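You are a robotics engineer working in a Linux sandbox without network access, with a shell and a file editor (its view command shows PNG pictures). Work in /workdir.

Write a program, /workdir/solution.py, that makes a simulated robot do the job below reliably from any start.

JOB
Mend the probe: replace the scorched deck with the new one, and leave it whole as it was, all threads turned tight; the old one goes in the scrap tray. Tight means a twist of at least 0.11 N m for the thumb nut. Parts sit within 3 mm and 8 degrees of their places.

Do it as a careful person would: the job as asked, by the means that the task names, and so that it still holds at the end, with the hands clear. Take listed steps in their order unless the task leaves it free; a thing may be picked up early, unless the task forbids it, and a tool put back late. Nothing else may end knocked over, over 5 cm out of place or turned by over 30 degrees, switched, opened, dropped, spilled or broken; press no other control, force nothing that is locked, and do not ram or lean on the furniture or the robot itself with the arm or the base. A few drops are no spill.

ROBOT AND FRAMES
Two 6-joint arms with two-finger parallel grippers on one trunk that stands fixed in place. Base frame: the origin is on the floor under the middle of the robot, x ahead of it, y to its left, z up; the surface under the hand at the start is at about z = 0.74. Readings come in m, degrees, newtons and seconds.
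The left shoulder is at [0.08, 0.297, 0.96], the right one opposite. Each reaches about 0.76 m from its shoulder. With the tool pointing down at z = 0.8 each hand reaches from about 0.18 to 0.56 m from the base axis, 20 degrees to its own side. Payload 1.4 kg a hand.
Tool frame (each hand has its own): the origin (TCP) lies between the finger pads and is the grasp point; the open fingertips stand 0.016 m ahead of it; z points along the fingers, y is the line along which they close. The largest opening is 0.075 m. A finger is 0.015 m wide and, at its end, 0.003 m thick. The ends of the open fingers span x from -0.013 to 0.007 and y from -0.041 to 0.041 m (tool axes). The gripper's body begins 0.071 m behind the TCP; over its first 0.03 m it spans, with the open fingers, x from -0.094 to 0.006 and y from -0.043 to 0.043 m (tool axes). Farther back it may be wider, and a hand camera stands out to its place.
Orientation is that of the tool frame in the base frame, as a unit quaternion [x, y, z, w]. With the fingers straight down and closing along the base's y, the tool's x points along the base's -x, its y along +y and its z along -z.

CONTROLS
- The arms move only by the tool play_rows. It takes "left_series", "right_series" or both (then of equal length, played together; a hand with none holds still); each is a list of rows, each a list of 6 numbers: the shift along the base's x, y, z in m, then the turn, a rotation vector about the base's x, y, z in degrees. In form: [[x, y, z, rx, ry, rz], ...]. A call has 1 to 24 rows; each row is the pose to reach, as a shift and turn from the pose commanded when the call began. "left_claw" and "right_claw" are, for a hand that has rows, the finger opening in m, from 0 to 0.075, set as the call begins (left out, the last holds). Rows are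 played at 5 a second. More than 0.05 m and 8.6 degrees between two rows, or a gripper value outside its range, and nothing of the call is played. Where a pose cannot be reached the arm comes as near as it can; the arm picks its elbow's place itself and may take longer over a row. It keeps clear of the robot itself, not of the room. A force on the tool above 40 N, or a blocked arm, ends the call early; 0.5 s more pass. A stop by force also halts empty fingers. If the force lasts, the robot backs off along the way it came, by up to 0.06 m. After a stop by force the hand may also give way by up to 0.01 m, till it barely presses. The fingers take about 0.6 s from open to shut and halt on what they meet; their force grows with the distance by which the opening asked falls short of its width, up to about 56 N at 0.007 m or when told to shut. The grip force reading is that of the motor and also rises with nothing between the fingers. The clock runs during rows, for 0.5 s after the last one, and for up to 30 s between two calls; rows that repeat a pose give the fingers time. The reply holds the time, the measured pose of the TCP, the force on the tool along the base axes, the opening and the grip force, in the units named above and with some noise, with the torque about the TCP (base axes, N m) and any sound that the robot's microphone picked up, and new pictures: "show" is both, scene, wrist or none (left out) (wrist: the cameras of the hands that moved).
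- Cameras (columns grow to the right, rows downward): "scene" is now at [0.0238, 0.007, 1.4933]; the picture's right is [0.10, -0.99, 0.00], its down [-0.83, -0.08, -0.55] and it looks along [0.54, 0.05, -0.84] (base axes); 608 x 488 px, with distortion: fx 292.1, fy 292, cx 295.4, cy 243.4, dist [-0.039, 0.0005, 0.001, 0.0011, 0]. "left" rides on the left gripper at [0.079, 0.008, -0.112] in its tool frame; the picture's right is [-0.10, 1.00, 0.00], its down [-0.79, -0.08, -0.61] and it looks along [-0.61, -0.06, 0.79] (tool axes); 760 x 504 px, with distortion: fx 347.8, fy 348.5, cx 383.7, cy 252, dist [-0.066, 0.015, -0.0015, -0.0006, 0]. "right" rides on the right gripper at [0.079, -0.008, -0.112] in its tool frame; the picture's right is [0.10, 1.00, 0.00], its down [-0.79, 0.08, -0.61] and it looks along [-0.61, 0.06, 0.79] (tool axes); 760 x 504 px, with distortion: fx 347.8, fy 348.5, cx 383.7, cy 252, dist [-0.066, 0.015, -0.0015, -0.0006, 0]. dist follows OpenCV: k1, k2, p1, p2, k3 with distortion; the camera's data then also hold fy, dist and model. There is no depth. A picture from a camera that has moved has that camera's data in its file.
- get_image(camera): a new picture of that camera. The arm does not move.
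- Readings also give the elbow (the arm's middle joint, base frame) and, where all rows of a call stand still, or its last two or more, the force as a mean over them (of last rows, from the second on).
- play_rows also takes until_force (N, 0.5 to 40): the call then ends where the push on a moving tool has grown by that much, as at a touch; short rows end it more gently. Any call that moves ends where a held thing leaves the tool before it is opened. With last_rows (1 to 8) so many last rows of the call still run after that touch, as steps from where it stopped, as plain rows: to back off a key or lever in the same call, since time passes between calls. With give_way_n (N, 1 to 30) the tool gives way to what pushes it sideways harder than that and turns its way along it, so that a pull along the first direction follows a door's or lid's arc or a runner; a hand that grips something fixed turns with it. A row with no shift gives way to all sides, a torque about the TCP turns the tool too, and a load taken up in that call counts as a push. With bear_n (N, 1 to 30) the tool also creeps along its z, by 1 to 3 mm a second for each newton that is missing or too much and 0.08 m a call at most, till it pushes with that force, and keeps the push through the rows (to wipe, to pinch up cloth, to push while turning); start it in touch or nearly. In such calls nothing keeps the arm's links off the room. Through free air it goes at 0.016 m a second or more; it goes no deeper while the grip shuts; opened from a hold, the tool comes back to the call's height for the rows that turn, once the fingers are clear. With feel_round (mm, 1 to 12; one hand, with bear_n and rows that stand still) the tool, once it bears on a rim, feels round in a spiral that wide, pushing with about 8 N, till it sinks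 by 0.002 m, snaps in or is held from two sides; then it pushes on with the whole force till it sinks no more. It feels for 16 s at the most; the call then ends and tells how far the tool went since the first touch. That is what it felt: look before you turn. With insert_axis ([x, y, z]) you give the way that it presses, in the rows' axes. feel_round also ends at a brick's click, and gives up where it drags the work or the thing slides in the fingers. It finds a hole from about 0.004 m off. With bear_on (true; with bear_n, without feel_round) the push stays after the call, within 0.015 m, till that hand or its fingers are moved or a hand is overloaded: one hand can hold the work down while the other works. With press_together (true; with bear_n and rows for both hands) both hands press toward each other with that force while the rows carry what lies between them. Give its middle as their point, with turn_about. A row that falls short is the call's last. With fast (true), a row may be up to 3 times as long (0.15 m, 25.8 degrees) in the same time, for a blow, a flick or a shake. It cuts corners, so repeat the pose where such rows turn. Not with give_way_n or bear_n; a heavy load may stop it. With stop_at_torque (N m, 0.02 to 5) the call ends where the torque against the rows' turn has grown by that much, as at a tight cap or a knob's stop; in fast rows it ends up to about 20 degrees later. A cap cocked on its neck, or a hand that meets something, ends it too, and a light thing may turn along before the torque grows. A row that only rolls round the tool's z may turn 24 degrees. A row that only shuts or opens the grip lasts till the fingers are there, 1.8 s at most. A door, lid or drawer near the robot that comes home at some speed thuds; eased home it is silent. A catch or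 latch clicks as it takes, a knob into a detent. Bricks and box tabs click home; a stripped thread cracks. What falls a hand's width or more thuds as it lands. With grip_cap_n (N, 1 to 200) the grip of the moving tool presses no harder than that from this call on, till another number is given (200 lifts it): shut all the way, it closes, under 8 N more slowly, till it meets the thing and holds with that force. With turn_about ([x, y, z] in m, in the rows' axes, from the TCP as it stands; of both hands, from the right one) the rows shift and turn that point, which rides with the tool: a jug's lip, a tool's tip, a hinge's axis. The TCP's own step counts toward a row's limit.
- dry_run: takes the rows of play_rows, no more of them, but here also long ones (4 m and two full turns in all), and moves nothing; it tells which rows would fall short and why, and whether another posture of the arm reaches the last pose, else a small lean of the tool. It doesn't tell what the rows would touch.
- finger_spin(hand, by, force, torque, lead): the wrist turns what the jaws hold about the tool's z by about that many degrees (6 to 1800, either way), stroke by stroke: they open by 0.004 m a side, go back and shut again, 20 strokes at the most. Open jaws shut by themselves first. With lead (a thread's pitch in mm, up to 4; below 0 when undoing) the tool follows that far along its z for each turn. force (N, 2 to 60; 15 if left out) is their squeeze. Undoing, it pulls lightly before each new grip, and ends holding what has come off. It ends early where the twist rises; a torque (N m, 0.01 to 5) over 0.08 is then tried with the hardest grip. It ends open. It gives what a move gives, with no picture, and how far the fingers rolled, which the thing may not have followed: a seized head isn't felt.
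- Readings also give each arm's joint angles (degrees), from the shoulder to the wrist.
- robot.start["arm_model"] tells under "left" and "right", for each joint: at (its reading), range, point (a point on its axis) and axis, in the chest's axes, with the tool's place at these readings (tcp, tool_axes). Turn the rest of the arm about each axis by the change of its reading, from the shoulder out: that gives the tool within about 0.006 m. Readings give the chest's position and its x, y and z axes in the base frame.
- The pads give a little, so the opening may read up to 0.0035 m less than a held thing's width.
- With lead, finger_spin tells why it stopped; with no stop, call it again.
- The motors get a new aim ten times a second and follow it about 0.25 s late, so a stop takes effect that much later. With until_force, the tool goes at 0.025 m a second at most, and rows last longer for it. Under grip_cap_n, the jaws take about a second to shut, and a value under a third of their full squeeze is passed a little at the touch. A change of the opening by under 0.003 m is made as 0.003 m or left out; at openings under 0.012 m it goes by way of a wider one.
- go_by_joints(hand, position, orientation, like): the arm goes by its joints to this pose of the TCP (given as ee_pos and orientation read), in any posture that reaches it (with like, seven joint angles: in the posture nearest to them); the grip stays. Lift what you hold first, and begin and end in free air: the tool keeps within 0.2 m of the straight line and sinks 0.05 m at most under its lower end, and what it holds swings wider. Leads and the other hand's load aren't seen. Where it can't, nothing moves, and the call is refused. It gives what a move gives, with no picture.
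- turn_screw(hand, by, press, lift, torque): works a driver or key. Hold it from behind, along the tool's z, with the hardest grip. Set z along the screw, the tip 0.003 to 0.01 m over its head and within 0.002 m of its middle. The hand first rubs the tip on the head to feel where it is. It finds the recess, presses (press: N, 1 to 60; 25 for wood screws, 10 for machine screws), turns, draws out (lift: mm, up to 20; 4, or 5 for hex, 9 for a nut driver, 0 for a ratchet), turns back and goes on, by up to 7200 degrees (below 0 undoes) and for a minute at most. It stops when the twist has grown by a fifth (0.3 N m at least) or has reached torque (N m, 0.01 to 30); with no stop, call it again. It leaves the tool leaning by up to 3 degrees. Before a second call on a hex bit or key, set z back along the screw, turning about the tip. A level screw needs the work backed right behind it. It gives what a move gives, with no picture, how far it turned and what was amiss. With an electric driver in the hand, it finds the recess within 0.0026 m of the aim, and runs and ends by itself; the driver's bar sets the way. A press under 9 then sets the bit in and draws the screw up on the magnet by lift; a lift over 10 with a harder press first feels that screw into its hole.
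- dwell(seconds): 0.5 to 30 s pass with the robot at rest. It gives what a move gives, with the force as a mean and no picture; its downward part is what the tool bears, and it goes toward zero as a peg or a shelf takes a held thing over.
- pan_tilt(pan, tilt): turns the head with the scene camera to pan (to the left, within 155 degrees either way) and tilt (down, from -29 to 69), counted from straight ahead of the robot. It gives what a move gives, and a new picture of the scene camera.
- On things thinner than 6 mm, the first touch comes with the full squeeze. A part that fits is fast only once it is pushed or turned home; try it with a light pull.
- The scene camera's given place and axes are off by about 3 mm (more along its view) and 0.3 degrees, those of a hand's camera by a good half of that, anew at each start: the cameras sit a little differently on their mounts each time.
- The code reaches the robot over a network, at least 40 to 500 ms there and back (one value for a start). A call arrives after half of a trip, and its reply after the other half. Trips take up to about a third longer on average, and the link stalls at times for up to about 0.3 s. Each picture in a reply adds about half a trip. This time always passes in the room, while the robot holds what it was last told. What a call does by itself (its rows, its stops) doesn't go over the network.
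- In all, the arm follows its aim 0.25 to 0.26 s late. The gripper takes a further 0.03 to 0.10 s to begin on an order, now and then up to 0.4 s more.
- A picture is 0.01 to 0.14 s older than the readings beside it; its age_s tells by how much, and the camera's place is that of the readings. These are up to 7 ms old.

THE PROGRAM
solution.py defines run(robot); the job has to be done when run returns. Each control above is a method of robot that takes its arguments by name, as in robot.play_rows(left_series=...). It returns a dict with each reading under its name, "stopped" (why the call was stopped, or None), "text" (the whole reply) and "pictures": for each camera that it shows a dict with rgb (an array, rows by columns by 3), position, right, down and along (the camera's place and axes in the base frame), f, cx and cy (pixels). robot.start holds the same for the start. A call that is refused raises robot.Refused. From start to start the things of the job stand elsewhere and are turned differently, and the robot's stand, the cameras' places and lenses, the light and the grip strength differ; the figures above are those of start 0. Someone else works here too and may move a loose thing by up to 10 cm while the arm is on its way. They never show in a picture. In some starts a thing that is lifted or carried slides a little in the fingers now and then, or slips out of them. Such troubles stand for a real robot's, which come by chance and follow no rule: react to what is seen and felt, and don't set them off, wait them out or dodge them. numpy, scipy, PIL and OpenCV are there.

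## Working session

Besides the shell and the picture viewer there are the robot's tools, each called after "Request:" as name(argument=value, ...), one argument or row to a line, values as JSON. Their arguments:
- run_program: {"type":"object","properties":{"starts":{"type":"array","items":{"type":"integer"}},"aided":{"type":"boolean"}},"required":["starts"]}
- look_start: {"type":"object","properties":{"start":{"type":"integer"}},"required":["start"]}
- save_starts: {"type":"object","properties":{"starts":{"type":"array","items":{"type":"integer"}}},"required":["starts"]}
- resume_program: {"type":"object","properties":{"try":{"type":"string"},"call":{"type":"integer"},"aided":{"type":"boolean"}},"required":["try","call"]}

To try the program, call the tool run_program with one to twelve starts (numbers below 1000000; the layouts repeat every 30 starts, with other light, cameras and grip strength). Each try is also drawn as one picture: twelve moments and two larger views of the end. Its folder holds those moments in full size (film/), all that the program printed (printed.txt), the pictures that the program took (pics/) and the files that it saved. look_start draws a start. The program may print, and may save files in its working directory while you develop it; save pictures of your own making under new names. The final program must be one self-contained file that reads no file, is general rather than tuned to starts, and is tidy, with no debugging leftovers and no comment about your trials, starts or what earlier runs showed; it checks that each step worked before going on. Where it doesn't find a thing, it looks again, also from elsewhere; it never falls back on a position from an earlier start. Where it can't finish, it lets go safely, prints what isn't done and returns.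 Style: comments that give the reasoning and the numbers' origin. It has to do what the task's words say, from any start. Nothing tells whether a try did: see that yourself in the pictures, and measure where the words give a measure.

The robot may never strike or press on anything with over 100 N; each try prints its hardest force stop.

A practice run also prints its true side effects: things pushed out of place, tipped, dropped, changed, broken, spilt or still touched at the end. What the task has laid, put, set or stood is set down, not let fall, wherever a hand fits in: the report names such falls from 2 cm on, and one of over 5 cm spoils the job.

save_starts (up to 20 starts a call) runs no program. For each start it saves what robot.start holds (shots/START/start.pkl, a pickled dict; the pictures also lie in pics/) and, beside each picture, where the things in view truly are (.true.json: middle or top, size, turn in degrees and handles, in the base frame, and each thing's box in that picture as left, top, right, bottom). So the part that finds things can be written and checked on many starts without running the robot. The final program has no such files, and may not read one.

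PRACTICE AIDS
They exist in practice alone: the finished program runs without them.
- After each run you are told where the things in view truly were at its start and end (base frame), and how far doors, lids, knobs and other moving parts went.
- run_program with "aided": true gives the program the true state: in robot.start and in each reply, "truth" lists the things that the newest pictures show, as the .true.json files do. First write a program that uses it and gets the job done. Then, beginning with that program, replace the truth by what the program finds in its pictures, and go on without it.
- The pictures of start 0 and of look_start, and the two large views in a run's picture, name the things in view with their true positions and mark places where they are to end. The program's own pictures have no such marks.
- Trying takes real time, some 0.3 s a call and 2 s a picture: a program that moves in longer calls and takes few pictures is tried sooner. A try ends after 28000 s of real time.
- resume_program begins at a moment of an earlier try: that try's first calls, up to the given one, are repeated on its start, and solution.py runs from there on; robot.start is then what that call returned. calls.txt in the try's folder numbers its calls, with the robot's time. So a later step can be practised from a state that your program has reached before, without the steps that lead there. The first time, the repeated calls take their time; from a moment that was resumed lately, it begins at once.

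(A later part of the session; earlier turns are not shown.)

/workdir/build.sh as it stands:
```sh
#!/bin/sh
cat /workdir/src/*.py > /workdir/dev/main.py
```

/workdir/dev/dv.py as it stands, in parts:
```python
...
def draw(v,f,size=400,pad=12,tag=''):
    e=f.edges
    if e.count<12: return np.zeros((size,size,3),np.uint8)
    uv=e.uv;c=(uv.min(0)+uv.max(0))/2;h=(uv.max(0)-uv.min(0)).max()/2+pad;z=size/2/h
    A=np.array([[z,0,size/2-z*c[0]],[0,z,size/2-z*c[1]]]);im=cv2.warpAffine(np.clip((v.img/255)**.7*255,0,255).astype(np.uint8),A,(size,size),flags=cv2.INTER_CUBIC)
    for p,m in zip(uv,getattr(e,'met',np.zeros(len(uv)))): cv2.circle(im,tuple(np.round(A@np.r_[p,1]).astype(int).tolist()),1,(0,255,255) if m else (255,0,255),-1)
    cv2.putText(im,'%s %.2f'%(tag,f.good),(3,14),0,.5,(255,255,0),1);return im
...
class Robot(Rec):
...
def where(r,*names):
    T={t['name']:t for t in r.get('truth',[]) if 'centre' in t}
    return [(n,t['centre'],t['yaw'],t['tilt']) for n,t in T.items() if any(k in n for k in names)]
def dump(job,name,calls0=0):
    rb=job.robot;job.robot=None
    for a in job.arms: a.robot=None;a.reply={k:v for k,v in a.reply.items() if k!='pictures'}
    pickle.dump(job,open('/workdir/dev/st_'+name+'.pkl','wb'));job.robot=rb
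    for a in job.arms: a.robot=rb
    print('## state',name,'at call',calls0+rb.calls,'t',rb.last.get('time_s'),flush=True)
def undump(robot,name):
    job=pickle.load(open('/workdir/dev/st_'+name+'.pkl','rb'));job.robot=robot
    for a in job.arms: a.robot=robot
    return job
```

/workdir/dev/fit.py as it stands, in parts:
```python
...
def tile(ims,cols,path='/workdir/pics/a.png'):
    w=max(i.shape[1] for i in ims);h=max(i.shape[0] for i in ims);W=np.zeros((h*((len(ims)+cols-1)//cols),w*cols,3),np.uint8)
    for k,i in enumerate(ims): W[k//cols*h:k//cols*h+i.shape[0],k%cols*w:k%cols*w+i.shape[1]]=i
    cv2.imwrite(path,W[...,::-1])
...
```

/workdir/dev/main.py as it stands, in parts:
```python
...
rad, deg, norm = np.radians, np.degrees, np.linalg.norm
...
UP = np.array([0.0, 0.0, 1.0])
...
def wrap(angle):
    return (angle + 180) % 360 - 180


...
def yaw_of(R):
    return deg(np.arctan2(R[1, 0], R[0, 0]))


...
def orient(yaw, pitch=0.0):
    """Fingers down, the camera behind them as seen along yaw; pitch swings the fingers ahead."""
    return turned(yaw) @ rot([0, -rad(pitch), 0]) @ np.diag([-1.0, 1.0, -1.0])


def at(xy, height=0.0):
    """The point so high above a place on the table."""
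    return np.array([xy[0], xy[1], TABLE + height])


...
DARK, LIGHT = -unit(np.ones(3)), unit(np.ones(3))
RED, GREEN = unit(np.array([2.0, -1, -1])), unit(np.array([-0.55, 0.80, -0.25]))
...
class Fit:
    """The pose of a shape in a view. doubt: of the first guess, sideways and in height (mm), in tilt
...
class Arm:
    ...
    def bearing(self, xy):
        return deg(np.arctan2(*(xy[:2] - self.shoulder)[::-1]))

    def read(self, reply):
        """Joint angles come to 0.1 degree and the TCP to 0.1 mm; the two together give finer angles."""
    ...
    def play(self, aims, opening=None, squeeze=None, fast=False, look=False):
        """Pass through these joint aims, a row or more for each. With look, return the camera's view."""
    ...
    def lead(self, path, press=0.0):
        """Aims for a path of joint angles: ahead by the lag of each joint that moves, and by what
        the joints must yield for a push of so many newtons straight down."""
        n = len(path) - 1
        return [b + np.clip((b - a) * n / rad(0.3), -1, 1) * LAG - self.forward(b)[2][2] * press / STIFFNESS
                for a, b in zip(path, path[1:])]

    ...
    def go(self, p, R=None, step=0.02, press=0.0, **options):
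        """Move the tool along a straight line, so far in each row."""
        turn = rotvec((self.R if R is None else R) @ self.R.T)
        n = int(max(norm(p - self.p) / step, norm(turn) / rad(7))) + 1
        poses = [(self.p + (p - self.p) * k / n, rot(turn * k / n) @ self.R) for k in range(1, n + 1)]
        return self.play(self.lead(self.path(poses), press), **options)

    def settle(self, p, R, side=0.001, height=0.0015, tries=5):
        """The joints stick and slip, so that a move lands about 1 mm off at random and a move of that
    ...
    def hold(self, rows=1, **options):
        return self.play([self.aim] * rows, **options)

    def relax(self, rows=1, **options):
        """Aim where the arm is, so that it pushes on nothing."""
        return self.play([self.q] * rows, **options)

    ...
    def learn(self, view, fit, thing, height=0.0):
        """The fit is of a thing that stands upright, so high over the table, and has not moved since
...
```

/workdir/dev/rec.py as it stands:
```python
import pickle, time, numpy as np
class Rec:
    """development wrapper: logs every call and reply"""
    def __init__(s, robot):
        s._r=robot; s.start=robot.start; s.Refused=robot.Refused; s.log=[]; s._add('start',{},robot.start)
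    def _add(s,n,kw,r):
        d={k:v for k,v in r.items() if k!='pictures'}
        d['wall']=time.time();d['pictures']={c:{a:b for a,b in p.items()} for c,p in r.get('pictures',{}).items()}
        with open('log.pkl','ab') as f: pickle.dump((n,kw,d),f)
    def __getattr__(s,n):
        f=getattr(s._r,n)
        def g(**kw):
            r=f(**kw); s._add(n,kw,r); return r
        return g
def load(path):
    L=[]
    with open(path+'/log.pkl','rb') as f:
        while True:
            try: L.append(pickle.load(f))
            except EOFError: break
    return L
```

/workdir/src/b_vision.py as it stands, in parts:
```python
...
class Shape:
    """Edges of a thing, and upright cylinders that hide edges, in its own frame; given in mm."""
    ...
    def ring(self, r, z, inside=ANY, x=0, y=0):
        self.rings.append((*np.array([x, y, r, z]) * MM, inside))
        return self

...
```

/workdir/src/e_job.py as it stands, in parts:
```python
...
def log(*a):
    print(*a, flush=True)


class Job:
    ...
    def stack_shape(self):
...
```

```bash
cd /workdir; d=$(ls -d runs/*|tail -1); echo $d; wc -l $d/printed.txt; cut -c1-160 $d/printed.txt | head -130
```

```text
runs/015_start26
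149 runs/015_start26/printed.txt
   held [0.82 1.04 0.7 ] [0.21 0.29 0.52] good 0.86
   held [0.04 0.01 0.06] [ 0.02 -0.17  0.1 ] good 0.88
   down [1.61 0.13 0.52] [3.  0.  4.6]
   scorched deck [442.03  81.44 742.16] yaw 43.4 tilt 0.2 good 0.92
## state 26_old at call 221 t 279.1
new deck t 279.1
   new deck [316.66  46.91 740.74] yaw 79.6 tilt 0.3 good 0.95
   new deck [316.11  46.55 740.88] yaw 79.4 tilt 0.3 good 0.93
   shut [ 0.38 -1.06 -0.56] 0.0489
   held [-0.29  0.97 -0.06] [-0.08  0.19  0.18] good 0.93
   held [-0.01  0.02 -0.09] [ 0.07  0.16 -0.21] good 0.90
   stack [366.66 212.39 739.84] tilt 0.02 good 0.93 share 0.60
   held [-0.03  0.02  0.06] [-0.04  0.06  0.02] good 0.90
   stack [366.46 212.37 739.84] tilt 0.06 good 0.93 share 0.57
   off [-0.24 -0.27  2.29]
   lower 117 yaw 44 [ 0.22 -0.65  0.18] [ 0.  -0.7  1.3]
   lower 97 yaw 44 [ 0.34 -0.48  0.18] [ 0.9 -0.3  0.6]
   lower 87 yaw 44 [-0.23 -1.06  0.28] [0.  0.1 0.5]
   lower 72 yaw 44 [ 0.01 -0.21  0.73] [ 0.1 -0.7  0.4]
   lower 57 yaw 44 [-0.13 -0.81 -1.14] [-0.1  0.1  2.1]
   lower 42 yaw 44 [-0.24 -0.43 -0.68] [-1.4  0.3  1. ]
   lower 27 yaw 44 [-0.2  -0.72  2.78] [ 2.8 -1.   4. ]
   new deck [366.19 210.8  771.53] yaw 43.8 tilt 0.3 good 0.82
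   stack [366.4  210.7  739.93] tilt 0.09 good 0.81 share 1.00
[('probe base', [0.37, 0.215, 0.802], -45.0, 0), ('new deck', [0.37, 0.215, 0.779], -45.0, 0)]
## state 26_new at call 239 t 307.2
camera deck t 307.2
   camera deck [242.25 239.41 740.21] yaw 44.0 tilt 0.3 good 0.98
   camera deck [242.11 239.16 740.38] yaw 44.1 tilt 0.3 good 0.92
   shut [-1.22 -0.14 -0.34] 0.0489
   held [0.15 0.23 0.24] [ 0.2  -0.01 -0.1 ] good 0.92
   held [ 0.03 -0.07 -0.24] [ 0.01  0.16 -0.11] good 0.86
   stack [365.91 210.92 739.21] tilt 0.06 good 0.88 share 0.59
   held [-0.01  0.    0.02] [ 0.04  0.03 -0.  ] good 0.86
   stack [365.95 209.49 739.36] tilt 0.04 good 0.87 share 0.57
   off [1.35 1.32 5.02]
   held [-0.02  0.    0.03] [-0.03  0.04  0.09] good 0.87
   stack [365.94 210.93 739.51] tilt 0.04 good 0.84 share 0.56
   off [-0.59 -1.14  3.12]
   held [-0.01 -0.01  0.01] [ 0.05  0.01 -0.07] good 0.86
   stack [366.3  210.54 739.78] tilt 0.04 good 0.85 share 0.57
   off [0.46 0.49 3.69]
   lower 117 yaw 44 [ 0.45  1.06 -0.96] [-1.2 -0.2  0.5]
   lower 97 yaw 44 [-0.03 -0.18 -0.46] [ 0.1 -0.3  0.8]
   lower 87 yaw 44 [-0.11  0.34 -0.81] [-0.2 -0.3  0.6]
   lower 72 yaw 44 [-0.26 -0.35 -1.03] [ 0.1 -0.2  0.7]
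   lower 59 yaw 44 [-0.25  0.34 -0.9 ] [-0.1  0.1  0.9]
   lower 45 yaw 44 [-0.33  0.52  2.7 ] [ 0.7 -0.1  4. ]
   camera deck [366.23 211.69 788.85] yaw 43.5 tilt 0.0 good 0.83
   stack [366.42 211.54 740.16] tilt 0.03 good 0.80 share 1.00
[('probe base', [0.37, 0.215, 0.802], -45.0, 0), ('camera deck', [0.37, 0.215, 0.797], -46.0, 0)]
## state 26_camera at call 271 t 353.1
compass deck t 353.1
   compass deck [414.61 359.91 739.46] yaw 42.8 tilt 0.2 good 0.95
   compass deck [414.71 359.92 739.68] yaw 42.7 tilt 0.4 good 0.92
   shut [-0.78  0.8  -0.72] 0.0488
   held [-0.03 -0.68 -0.04] [0.44 0.1  0.24] good 0.91
   held [ 0.03  0.01 -0.26] [ 0.09  0.17 -0.02] good 0.86
   stack [365.52 210.3  739.6 ] tilt 0.11 good 0.75 share 0.73
   held [-0.03  0.    0.07] [ 0.03  0.04 -0.03] good 0.88
   stack [365.64 210.   739.45] tilt 0.06 good 0.76 share 0.73
   off [-0.28 -0.24  2.6 ]
   lower 117 yaw 44 [ 0.37  0.6  -0.55] [ 0.2 -0.3  0.9]
   lower 97 yaw 44 [ 0.68  0.4  -0.2 ] [-0.3 -0.3 -0.5]
   lower 87 yaw 44 [ 0.46  0.09 -0.59] [ 0.4 -0.8  1.6]
   lower 75 yaw 44 [ 0.4   0.4  -1.44] [-1.1  0.4  0.5]
   lower 63 yaw 44 [0.38 0.48 2.49] [ 1.2 -0.3  4.8]
   compass deck [366.51 211.09 806.17] yaw 43.0 tilt 0.1 good 0.88
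   stack [366.17 211.18 740.45] tilt 0.16 good 0.82 share 1.00
[('probe base', [0.37, 0.215, 0.802], -45.0, 0), ('compass deck', [0.37, 0.215, 0.815], -46.0, 0)]
## state 26_compass at call 289 t 379.0
radio deck t 379.0
   radio deck [332.94 390.49 739.83] yaw 44.3 tilt 0.2 good 0.92
   radio deck [333.26 389.94 739.95] yaw 44.4 tilt 0.3 good 0.92
   shut [ 0.49 -0.73 -0.48] 0.0489
   held [0.2  0.3  0.14] [0.21 0.43 0.33] good 0.86
   held [-0.03  0.01 -0.06] [ 0.08  0.21 -0.07] good 0.85
   stack [365.44 210.46 739.76] tilt 0.08 good 0.73 share 0.80
   held [-0.04  0.01  0.07] [0.07 0.08 0.05] good 0.86
   stack [365.8  209.82 739.71] tilt 0.07 good 0.78 share 0.78
   off [-0.72  1.43  2.22]
   held [-0.02  0.03  0.06] [ 0.1   0.03 -0.07] good 0.84
   stack [365.55 209.72 740.09] tilt 0.12 good 0.80 share 0.78
   off [-0.41  0.61  2.21]
   lower 117 yaw 43 [ 0.86  1.03 -1.57] [1.2 0.7 0.1]
   lower 97 yaw 43 [ 0.57  0.63 -2.5 ] [0.7 0.3 1.4]
   lower 87 yaw 43 [ 0.52  0.62 -2.15] [ 0.3 -0.1  0.7]
   lower 81 yaw 43 [0.83 1.14 2.63] [1.7 0.  3.5]
   radio deck [366.74 211.64 824.16] yaw 42.7 tilt 0.1 good 0.92
   stack [366.27 211.45 740.33] tilt 0.25 good 0.78 share 1.00
[('probe base', [0.37, 0.215, 0.802], -45.0, 0), ('radio deck', [0.37, 0.215, 0.833], -46.0, 0)]
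## state 26_radio at call 310 t 409.4
shell t 409.4
   shell [268.19 139.6  740.87] yaw -0.0 tilt 0.2 good 0.84
   shell [267.3  139.13 740.67] yaw 0.0 tilt 0.2 good 0.77
   shut [-0.88 -1.02  0.36] 0.0574
   held [0.11 0.25 0.16] [-0.06  0.23 -0.  ] good 0.65
   held [-0.    0.03 -0.  ] [ 0.04 -0.    0.  ] good 0.71
   stack [367.79 212.21 739.49] tilt 0.11 good 0.83 share 1.00
   held [ 0.12  0.15 -0.04] [ 0.12 -0.08 -0.  ] good 0.67
   stack [367.82 210.09 739.39] tilt 0.11 good 0.81 share 1.00
   off [0.2  2.31 1.61]
   held [ 0.08 -0.01 -0.06] [-0.01 -0.05 -0.  ] good 0.68
   stack [367.76 210.13 739.68] tilt 0.18 good 0.79 share 1.00
   off [-0.09  0.87  1.21]
   lower 87 yaw 0 [-0.17  1.1  -2.3 ] [-0.4  0.1  0.3]
   lower 70 yaw 0 [-0.32  1.09 -1.37] [-0.3  0.3  0.3]
   lower 56 yaw 0 [-0.27  0.9   0.03] [ 0.5 -0.1  3.7]
   lower 41 yaw 0 [-0.37  0.88 -2.92] [ 0.7 -0.3  0.4]
   lower 27 yaw 0 [-0.79  0.85  2.56] [ 2.6 -0.4  6.4]
   shell [366.59 211.71 770.74] yaw 0.0 tilt 0.1 good 0.74
   stack [367.43 210.97 739.68] tilt 0.23 good 0.81 share 1.00
[('probe base', [0.37, 0.215, 0.802], -45.0, 0), ('probe shell', [0.37, 0.216, 0.806], -45.0, 0)]
## state 26_shell at call 331 t 439.7
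lid t 439.7
   lid [258.29 420.78 740.12] yaw 0.0 tilt 0.2 good 0.96
   lid [258.07 421.25 740.36] yaw 0.0 tilt 0.4 good 0.95
   shut [0.83 0.14 0.9 ] 0.0571
   held [-0.24 -0.27 -0.04] [ 0.57  0.26 -0.  ] good 0.99
   held [ 0.06  0.   -0.13] [ 0.01 -0.02  0.  ] good 0.97
   stack [367.87 210.51 740.37] tilt 0.21 good 0.76 share 0.54
   held [-0.01 -0.01  0.02] [-0.04  0.04  0.  ] good 0.98
   stack [367.87 210.17 740.68] tilt 0.24 good 0.67 share 0.49
   off [-0.23  1.19  3.12]
   held [-0.02  0.02  0.03] [-0.    0.03 -0.  ] good 0.97
   stack [367.85 210.06 740.09] tilt 0.10 good 0.67 share 0.50
   off [ 0.26 -0.71  2.24]
   lower 117 yaw 0 [ 0.42  0.9  -1.97] [0.9 0.  0.7]
   lower 99 yaw 0 [0.35 0.32 2.24] [ 1.  -0.5  5.9]
   lid [367.6  211.04 842.03] yaw 0.0 tilt 0.2 good 0.92
```

```bash
cd /workdir && tail -1 runs/015_start26/calls.txt && python - <<'E'
s=open('src/e_job.py').read()
s+='''
    def nut_rise(self, arm, view):
        """Find the probe anew, and return by how much its nut stands above the lid."""
        probe = Fit(view, self.lid.draw(self.stack_shape(), 102, marks=False), self.base, np.eye(3), (3, 2, 0.5, 1))
        arm.watched = None
        arm.learn(view, probe, self.stack)
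        self.base = at(probe.p)
        face = Shape().ring(11.7, 126, -RED).ring(2.8, 126, DARK)
        nut = Fit(view, face, probe.p + 0.0025 * UP, probe.R, (0.15, 3, 0.01, 0.01), (8, 3))
        rise = (nut.p - probe.p) @ probe.R[:, 2]
        log("   probe", probe.p * 1e3, "good %.2f nut %.2f rise %.2f" % (probe.good, nut.good, rise * 1e3), (nut.p - probe.p)[:2] * 1e3)
        return rise

    def swing(self, arm, p, start, end, press=0.0, per_row=24.0, lift=0.0):
        n = int(np.ceil(abs(end - start) / per_row))
        poses = [(p + lift * UP * min(1, (n - k) / 2), orient(start + (end - start) * k / n)) for k in range(n + 1)]
        path = arm.path(poses)[1:]
        return arm.lead(path[:1] * 2, press) + arm.lead(path, press), path[-1]
'''
open('src/e_job.py','w').write(s)
E
./build.sh
cat > solution.py <<'E'
import sys; sys.path.insert(0,'/workdir/dev')
from dv import *
def run(robot):
    robot=Robot(robot);J=undump(robot,'26_nut');A=J.arms[0];A.read(robot.start)
    def w(): print('      ',where(robot.last,'base','nut'),A.force,A.torque,'t',robot.last['time_s'])
    h=A.bearing(J.base);a,b=h+108,h-108
    rise=J.nut_rise(A,A.go(at(J.base,.155),orient(a),opening=.042,look=True))
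    A.settle(at(J.base,.1305+rise),orient(a));corr=np.zeros(3)
    for k in range(14):
        rise=J.nut_rise(A,A.hold(look=True)) if k==0 else rise
        if rise<.0007: break
        p=np.r_[J.base[:2],A.p[2]];aims,end=J.swing(A,p,a,b,8)
        A.play([A.aim,A.q]+aims+[aims[-1],end],opening=0.,squeeze=200,fast=True)
        p=at(J.base,.1305+max(rise-.0005,0));aims,end=J.swing(A,p+corr,b,a,lift=.003)
        rise=J.nut_rise(A,A.play([A.aim]+aims,opening=.042,fast=True,look=True));corr+=.4*(p-A.p);print(k,(p-A.p)*1e3);w()
    dump(J,'26_near',363)
    p=np.r_[J.base[:2],A.p[2]];A.relax(3,opening=0.);y=a
    def nutyaw(): return [x[2] for x in where(robot.last,'base','nut')]
    for i in range(20):
        aims,end=J.swing(A,p,y,y-10,12,5);y-=10
        A.play(aims[1:],look=True);print('turn',round(y-a),'tool %.1f'%wrap(yaw_of(A.R)-180-a),nutyaw(),A.force,A.torque,'lag5 %.2f'%deg(A.aim[5]-A.q[5]))
    dump(J,'26_mid',363)
E
```

```text
363 488.5 s play_rows
```

Request:
resume_program(
  try="015_start26",
  call=363,
  aided=true,
)

```text
start 26: the program ran to its end; ended at 593 s after 45 calls; force stops 0; side effects: probe nut is still touched; picture: runs/016_start26/film.png
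truly, at the start (base frame, m): probe base middle [0.373, 0.215, 0.802], turned -48.0 degrees; new deck middle [0.322, 0.053, 0.749], turned -10.0 degrees; camera deck middle [0.373, 0.215, 0.797], turned -48.0 degrees; compass deck middle [0.373, 0.215, 0.815], turned -48.0 degrees; radio deck middle [0.373, 0.215, 0.833], turned -48.0 degrees; probe shell middle [0.373, 0.215, 0.806], turned -48.0 degrees; probe lid middle [0.373, 0.215, 0.847], turned -48.0 degrees; thumb nut middle [0.373, 0.215, 0.859], turned -48.0 degrees; scorched deck middle [0.373, 0.215, 0.779], turned -48.0 degrees; scrap tray top [0.55, 0.01, 0.744], turned -90.0 degrees; scrap tray middle [0.55, 0.01, 0.752], turned -90.0 degrees; main spar middle [0.54, 0.497, 0.759], turned 0.0 degrees; rear spar middle [0.54, 0.533, 0.758], turned 0.0 degrees; spar rest middle [0.54, 0.515, 0.747], turned 0.0 degrees; servo rib middle [0.468, 0.594, 0.761], turned -90.0 degrees
truly, at the end (base frame, m): probe base middle [0.37, 0.227, 0.802], turned -150.0 degrees; new deck middle [0.37, 0.228, 0.779], turned -150.0 degrees; camera deck middle [0.371, 0.227, 0.797], turned -151.0 degrees; compass deck middle [0.371, 0.227, 0.815], turned -151.0 degrees; radio deck middle [0.371, 0.227, 0.833], turned -151.0 degrees; probe shell middle [0.371, 0.227, 0.806], turned -150.0 degrees; probe lid middle [0.37, 0.227, 0.847], turned -150.0 degrees; thumb nut middle [0.37, 0.227, 0.859], turned -127.0 degrees; scorched deck middle [0.446, 0.087, 0.749], turned -46.0 degrees; scrap tray top [0.55, 0.01, 0.744], turned -90.0 degrees; scrap tray middle [0.55, 0.01, 0.752], turned -90.0 degrees; main spar middle [0.54, 0.497, 0.759], turned 0.0 degrees; rear spar middle [0.54, 0.533, 0.758], turned 0.0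 degrees; spar rest middle [0.54, 0.515, 0.747], turned 0.0 degrees; leaflet middle [0.737, 0.247, 0.873], turned -87.0 degrees
.03  0.09 -0.02] t 545.2
   probe [367.6  210.64 740.  ] good 0.93 nut 0.29 rise 0.89 [ 0.05 -0.01]
7 [-0.21 -0.56  0.29]
       [('probe base', [0.37, 0.214, 0.802], -48.0, 0), ('thumb nut', [0.37, 0.214, 0.86], 137.0, 0)] [ 3.4 -0.8  0.1] [-0.01  0.02 -0.04] t 552.2
   probe [367.33 210.69 739.82] good 0.93 nut 0.94 rise 0.81 [ 0.17 -0.02]
8 [-0.16  0.74  1.13]
       [('probe base', [0.37, 0.214, 0.802], -48.0, 0), ('thumb nut', [0.37, 0.214, 0.859], -79.0, 0)] [ 2.  -0.8  0.1] [-0.02  0.   -0.06] t 559.2
   probe [367.19 210.33 739.79] good 0.92 nut 0.98 rise 0.38 [ 0.22 -0.02]
9 [ 0.24 -0.58 -0.1 ]
       [('probe base', [0.369, 0.214, 0.802], -49.0, 0), ('thumb nut', [0.369, 0.214, 0.859], 66.0, 0)] [ 1.5 -0.9  0.5] [-0.04  0.02 -0.03] t 566.1
## state 26_near at call 387 t 566.1
turn -10 tool -9.1 [-49.0, 57.0] [-0.5  0.2  9.2] [-0.09  0.18  0.04] lag5 -1.13
turn -20 tool -19.3 [-49.0, 47.0] [-1.3 -0.4 12. ] [ 0.06 -0.05  0.09] lag5 -1.06
turn -30 tool -29.2 [-50.0, 37.0] [-2.8  1.4 10.7] [-0.13 -0.12  0.11] lag5 -1.04
turn -40 tool -38.8 [-50.0, 28.0] [-0.2  0.6 11.4] [-0.01  0.09  0.18] lag5 -1.33
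turn -50 tool -48.5 [-50.0, 18.0] [-1.4  0.6 11.4] [ 0.12 -0.01  0.12] lag5 -1.53
turn -60 tool -58.3 [-51.0, 8.0] [-1.2  0.8 11. ] [0.1  0.14 0.12] lag5 -1.71
turn -70 tool -68.4 [-54.0, -2.0] [-2.6  0.7 10.8] [-0.02 -0.09  0.14] lag5 -1.73
turn -80 tool -78.2 [-57.0, -12.0] [-1.1  0.  11.4] [0.12 0.11 0.11] lag5 -1.99
turn -90 tool -88.4 [-62.0, -21.0] [-2.4 -0.2 11.7] [ 0.18 -0.03  0.09] lag5 -1.81
turn -100 tool -98.5 [-68.0, -31.0] [-2.6  0.1 10.5] [ 0.08 -0.12  0.14] lag5 -1.72
turn -110 tool -108.7 [-75.0, -41.0] [-0.8  0.  12.5] [ 0.08 -0.14  0.07] lag5 -1.36
turn -120 tool -118.2 [-80.0, -51.0] [ 1.3 -1.2 12.9] [0.11 0.08 0.22] lag5 -1.88
turn -130 tool -128.4 [-88.0, -60.0] [-0.4 -0.3 10.8] [ 0.05 -0.05  0.15] lag5 -1.54
turn -140 tool -138.2 [-95.0, -70.0] [-0.3  0.9 10.4] [ 0.07 -0.01  0.16] lag5 -1.55
turn -150 tool -148.3 [-104.0, -80.0] [ 2.1  0.5 12. ] [0.08 0.09 0.11] lag5 -1.56
turn -160 tool -158.8 [-113.0, -90.0] [ 2.6  2.  12.5] [-0.06  0.03  0.14] lag5 -0.83
turn -170 tool -168.0 [-122.0, -99.0] [ 1.   0.1 12.3] [ 0.11 -0.07  0.13] lag5 -1.46
turn -180 tool -178.1 [-131.0, -108.0] [ 2.2  0.6 11.7] [ 0.05 -0.02  0.12] lag5 -1.33
turn -190 tool 171.8 [-141.0, -118.0] [ 1.4  0.4 11.1] [ 0.04 -0.12  0.13] lag5 -1.38
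turn -200 tool 161.7 [-150.0, -127.0] [ 1.8  1.1 10.3] [ 0.   -0.02  0.14] lag5 -1.37
## state 26_mid at call 408 t 593.0
```

```bash
cd /workdir; d=$(ls -d runs/*|tail -1); echo $d; wc -l $d/printed.txt; cut -c1-190 $d/printed.txt | head -50
```

```text
runs/016_start26
54 runs/016_start26/printed.txt
   probe [367.52 209.52 739.69] good 0.92 nut 1.00 rise 5.40 [ 0.17 -0.  ]
   probe [367.25 209.34 739.24] good 0.91 nut 1.00 rise 5.21 [0.22 0.  ]
   probe [368.39 210.8  739.81] good 0.90 nut 0.98 rise 4.81 [-0.21  0.03]
0 [ 0.17 -0.06  0.76]
       [('probe base', [0.371, 0.214, 0.802], -45.0, 0), ('thumb nut', [0.371, 0.214, 0.863], -153.0, 0)] [ 2.1 -0.2  0.7] [ 0.    0.03 -0.03] t 503.1
   probe [368.24 210.84 739.78] good 0.96 nut 1.00 rise 4.24 [ 0.11 -0.01]
1 [-0.61 -0.27  0.45]
       [('probe base', [0.37, 0.214, 0.802], -46.0, 0), ('thumb nut', [0.37, 0.214, 0.863], -8.0, 0)] [ 1.2 -0.6  1.1] [-0.01  0.04  0.  ] t 510.1
   probe [368.24 210.75 739.86] good 0.96 nut 1.00 rise 3.62 [ 0.18 -0.01]
2 [-0.05 -0.94  0.11]
       [('probe base', [0.37, 0.214, 0.802], -46.0, 0), ('thumb nut', [0.37, 0.214, 0.862], 136.0, 0)] [ 2.9 -1.2 -0.1] [ 0.    0.   -0.01] t 517.0
   probe [368.07 210.72 739.89] good 0.94 nut 0.43 rise 2.91 [ 0.13 -0.  ]
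3 [ 0.21  0.29 -0.31]
       [('probe base', [0.37, 0.214, 0.802], -47.0, 0), ('thumb nut', [0.37, 0.214, 0.862], -81.0, 0)] [ 2.  -1.4 -0.2] [-0.02  0.07  0.  ] t 524.2
   probe [367.88 211.07 739.9 ] good 0.94 nut 0.27 rise 2.53 [0.04 0.  ]
4 [0.95 1.35 0.59]
       [('probe base', [0.37, 0.214, 0.802], -47.0, 0), ('thumb nut', [0.37, 0.214, 0.861], 65.0, 0)] [2.2 0.4 0.4] [-0.02  0.05 -0.02] t 531.3
   probe [367.85 210.7  739.82] good 0.93 nut 0.31 rise 2.23 [ 0.07 -0.  ]
5 [-0.84 -1.39  0.08]
       [('probe base', [0.37, 0.214, 0.802], -47.0, 0), ('thumb nut', [0.37, 0.214, 0.861], -152.0, 0)] [ 1.9 -1.9 -0.4] [ 0.03  0.01 -0.01] t 538.2
   probe [367.54 210.81 739.84] good 0.92 nut 0.27 rise 1.31 [ 0.05 -0.  ]
6 [ 0.79  1.53 -0.09]
       [('probe base', [0.37, 0.214, 0.802], -47.0, 0), ('thumb nut', [0.37, 0.214, 0.86], -7.0, 0)] [ 2.  -0.2  1.1] [-0.03  0.09 -0.02] t 545.2
   probe [367.6  210.64 740.  ] good 0.93 nut 0.29 rise 0.89 [ 0.05 -0.01]
7 [-0.21 -0.56  0.29]
       [('probe base', [0.37, 0.214, 0.802], -48.0, 0), ('thumb nut', [0.37, 0.214, 0.86], 137.0, 0)] [ 3.4 -0.8  0.1] [-0.01  0.02 -0.04] t 552.2
   probe [367.33 210.69 739.82] good 0.93 nut 0.94 rise 0.81 [ 0.17 -0.02]
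8 [-0.16  0.74  1.13]
       [('probe base', [0.37, 0.214, 0.802], -48.0, 0), ('thumb nut', [0.37, 0.214, 0.859], -79.0, 0)] [ 2.  -0.8  0.1] [-0.02  0.   -0.06] t 559.2
   probe [367.19 210.33 739.79] good 0.92 nut 0.98 rise 0.38 [ 0.22 -0.02]
9 [ 0.24 -0.58 -0.1 ]
       [('probe base', [0.369, 0.214, 0.802], -49.0, 0), ('thumb nut', [0.369, 0.214, 0.859], 66.0, 0)] [ 1.5 -0.9  0.5] [-0.04  0.02 -0.03] t 566.1
## state 26_near at call 387 t 566.1
turn -10 tool -9.1 [-49.0, 57.0] [-0.5  0.2  9.2] [-0.09  0.18  0.04] lag5 -1.13
turn -20 tool -19.3 [-49.0, 47.0] [-1.3 -0.4 12. ] [ 0.06 -0.05  0.09] lag5 -1.06
turn -30 tool -29.2 [-50.0, 37.0] [-2.8  1.4 10.7] [-0.13 -0.12  0.11] lag5 -1.04
turn -40 tool -38.8 [-50.0, 28.0] [-0.2  0.6 11.4] [-0.01  0.09  0.18] lag5 -1.33
turn -50 tool -48.5 [-50.0, 18.0] [-1.4  0.6 11.4] [ 0.12 -0.01  0.12] lag5 -1.53
turn -60 tool -58.3 [-51.0, 8.0] [-1.2  0.8 11. ] [0.1  0.14 0.12] lag5 -1.71
turn -70 tool -68.4 [-54.0, -2.0] [-2.6  0.7 10.8] [-0.02 -0.09  0.14] lag5 -1.73
turn -80 tool -78.2 [-57.0, -12.0] [-1.1  0.  11.4] [0.12 0.11 0.11] lag5 -1.99
turn -90 tool -88.4 [-62.0, -21.0] [-2.4 -0.2 11.7] [ 0.18 -0.03  0.09] lag5 -1.81
turn -100 tool -98.5 [-68.0, -31.0] [-2.6  0.1 10.5] [ 0.08 -0.12  0.14] lag5 -1.72
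turn -110 tool -108.7 [-75.0, -41.0] [-0.8  0.  12.5] [ 0.08 -0.14  0.07] lag5 -1.36
turn -120 tool -118.2 [-80.0, -51.0] [ 1.3 -1.2 12.9] [0.11 0.08 0.22] lag5 -1.88
turn -130 tool -128.4 [-88.0, -60.0] [-0.4 -0.3 10.8] [ 0.05 -0.05  0.15] lag5 -1.54
turn -140 tool -138.2 [-95.0, -70.0] [-0.3  0.9 10.4] [ 0.07 -0.01  0.16] lag5 -1.55
turn -150 tool -148.3 [-104.0, -80.0] [ 2.1  0.5 12. ] [0.08 0.09 0.11] lag5 -1.56
turn -160 tool -158.8 [-113.0, -90.0] [ 2.6  2.  12.5] [-0.06  0.03  0.14] lag5 -0.83
turn -170 tool -168.0 [-122.0, -99.0] [ 1.   0.1 12.3] [ 0.11 -0.07  0.13] lag5 -1.46
```

```bash
cd /workdir && python - <<'E'
import sys; sys.path.insert(0,'dev')
from dv import *
from rec import load
L=load('runs/016_start26');ims=[]
for n,kw,r in L[-21:]:
    print(r['left_ee_pos'],r['left_opening'],r['left_grasp_force'],np.array(r['left_joint angles']),where(r,'base','nut'))
for i in (-20,-14,-8,-1): ims.append(cv2.resize(L[i][2]['pictures']['left']['rgb'][40:330,250:520],None,fx=1.6,fy=1.6))
tile(ims,4)
E
```

```text
[0.3668, 0.2139, 0.8688] 0.0223 54.9 [  8.4  13.4   0.  115.4  51.   91.2  97.8] [('probe base', [0.369, 0.214, 0.802], -49.0, 0), ('thumb nut', [0.369, 0.214, 0.859], 66.0, 0)]
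[0.366, 0.2141, 0.8674] 0.0223 55.2 [  8.5  14.9   0.  113.8  51.3  91.5  88.7] [('probe base', [0.369, 0.213, 0.802], -49.0, 0), ('thumb nut', [0.369, 0.213, 0.859], 57.0, 0)]
[0.3665, 0.2136, 0.8673] 0.0223 55.3 [  8.7  16.6   0.  111.6  51.9  91.4  78.7] [('probe base', [0.369, 0.213, 0.802], -49.0, 0), ('thumb nut', [0.369, 0.213, 0.859], 47.0, 0)]
[0.3668, 0.2136, 0.8672] 0.0223 55.4 [  8.9  18.2   0.  109.6  52.4  91.2  69.1] [('probe base', [0.369, 0.213, 0.802], -50.0, 0), ('thumb nut', [0.369, 0.213, 0.859], 37.0, 0)]
[0.3677, 0.2138, 0.8674] 0.0223 55.1 [  9.4  19.5   0.  107.8  52.7  91.1  59.9] [('probe base', [0.369, 0.213, 0.802], -50.0, 0), ('thumb nut', [0.369, 0.213, 0.859], 28.0, 0)]
[0.3681, 0.2138, 0.8674] 0.0223 55.4 [ 10.   20.9   0.  105.9  53.3  91.   50.8] [('probe base', [0.369, 0.213, 0.802], -50.0, 0), ('thumb nut', [0.369, 0.213, 0.859], 18.0, 0)]
[0.3683, 0.2136, 0.8674] 0.0223 54.9 [ 10.9  21.9   0.  104.4  53.6  91.   41.9] [('probe base', [0.369, 0.213, 0.802], -51.0, 0), ('thumb nut', [0.369, 0.213, 0.859], 8.0, 0)]
[0.3679, 0.2128, 0.8677] 0.0223 55.1 [ 12.   23.2   0.  102.6  54.5  90.9  32.9] [('probe base', [0.368, 0.213, 0.802], -54.0, 0), ('thumb nut', [0.368, 0.213, 0.859], -2.0, 0)]
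[0.3672, 0.212, 0.8676] 0.0223 55.1 [ 13.1  23.7   0.  101.9  54.7  90.8  24.2] [('probe base', [0.367, 0.212, 0.802], -57.0, 0), ('thumb nut', [0.367, 0.212, 0.859], -12.0, 0)]
[0.3658, 0.2121, 0.8678] 0.0223 55.2 [ 14.3  24.3   0.  101.   55.2  90.6  15.2] [('probe base', [0.365, 0.212, 0.802], -62.0, 0), ('thumb nut', [0.365, 0.212, 0.859], -21.0, 0)]
[0.3644, 0.2126, 0.8679] 0.0223 54.8 [ 15.5  24.7   0.  100.6  55.8  90.6   6.3] [('probe base', [0.362, 0.213, 0.802], -68.0, 0), ('thumb nut', [0.362, 0.213, 0.859], -31.0, 0)]
[0.3633, 0.2144, 0.8685] 0.0223 55.1 [ 16.5  24.7   0.  100.6  56.1  90.7  -2.8] [('probe base', [0.361, 0.216, 0.802], -75.0, 0), ('thumb nut', [0.361, 0.216, 0.859], -41.0, 0)]
[0.3623, 0.2147, 0.8685] 0.0225 55.1 [ 17.7  24.4   0.  101.   56.1  90.9 -11.1] [('probe base', [0.36, 0.217, 0.802], -80.0, 0), ('thumb nut', [0.36, 0.217, 0.859], -51.0, 0)]
[0.3615, 0.2167, 0.8686] 0.0225 54.9 [ 18.7  23.8   0.  101.9  56.   91.  -20.3] [('probe base', [0.359, 0.22, 0.802], -88.0, 0), ('thumb nut', [0.359, 0.22, 0.859], -60.0, 0)]
[0.362, 0.2186, 0.8688] 0.0225 54.7 [ 19.7  23.3   0.  102.6  55.9  91.2 -29.2] [('probe base', [0.359, 0.223, 0.802], -95.0, 0), ('thumb nut', [0.359, 0.223, 0.859], -70.0, 0)]
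[0.3625, 0.2201, 0.8689] 0.0225 54.8 [ 20.8  22.5   0.  103.9  55.6  91.9 -38.1] [('probe base', [0.36, 0.225, 0.802], -104.0, 0), ('thumb nut', [0.36, 0.225, 0.859], -80.0, 0)]
[0.3646, 0.2223, 0.8691] 0.0225 54.9 [ 21.5  21.6   0.  105.2  55.1  92.4 -47.9] [('probe base', [0.362, 0.228, 0.802], -113.0, 0), ('thumb nut', [0.362, 0.228, 0.859], -90.0, 0)]
[0.3663, 0.2228, 0.8692] 0.0225 54.7 [ 22.2  20.5   0.  106.7  54.4  92.5 -56.5] [('probe base', [0.364, 0.229, 0.802], -122.0, 0), ('thumb nut', [0.364, 0.229, 0.859], -99.0, 0)]
[0.3683, 0.2232, 0.8692] 0.0225 55.1 [ 22.8  19.3   0.  108.4  53.7  92.9 -66. ] [('probe base', [0.366, 0.23, 0.802], -131.0, 0), ('thumb nut', [0.366, 0.23, 0.859], -108.0, 0)]
[0.3699, 0.2214, 0.869] 0.0225 54.7 [ 23.4  17.9   0.  110.3  52.8  92.9 -75.5] [('probe base', [0.368, 0.229, 0.802], -141.0, 0), ('thumb nut', [0.368, 0.228, 0.859], -118.0, 0)]
[0.3713, 0.2198, 0.8692] 0.0225 55.4 [ 23.7  16.1   0.  112.6  51.5  92.8 -85.3] [('probe base', [0.37, 0.227, 0.802], -150.0, 0), ('thumb nut', [0.37, 0.227, 0.859], -127.0, 0)]
```

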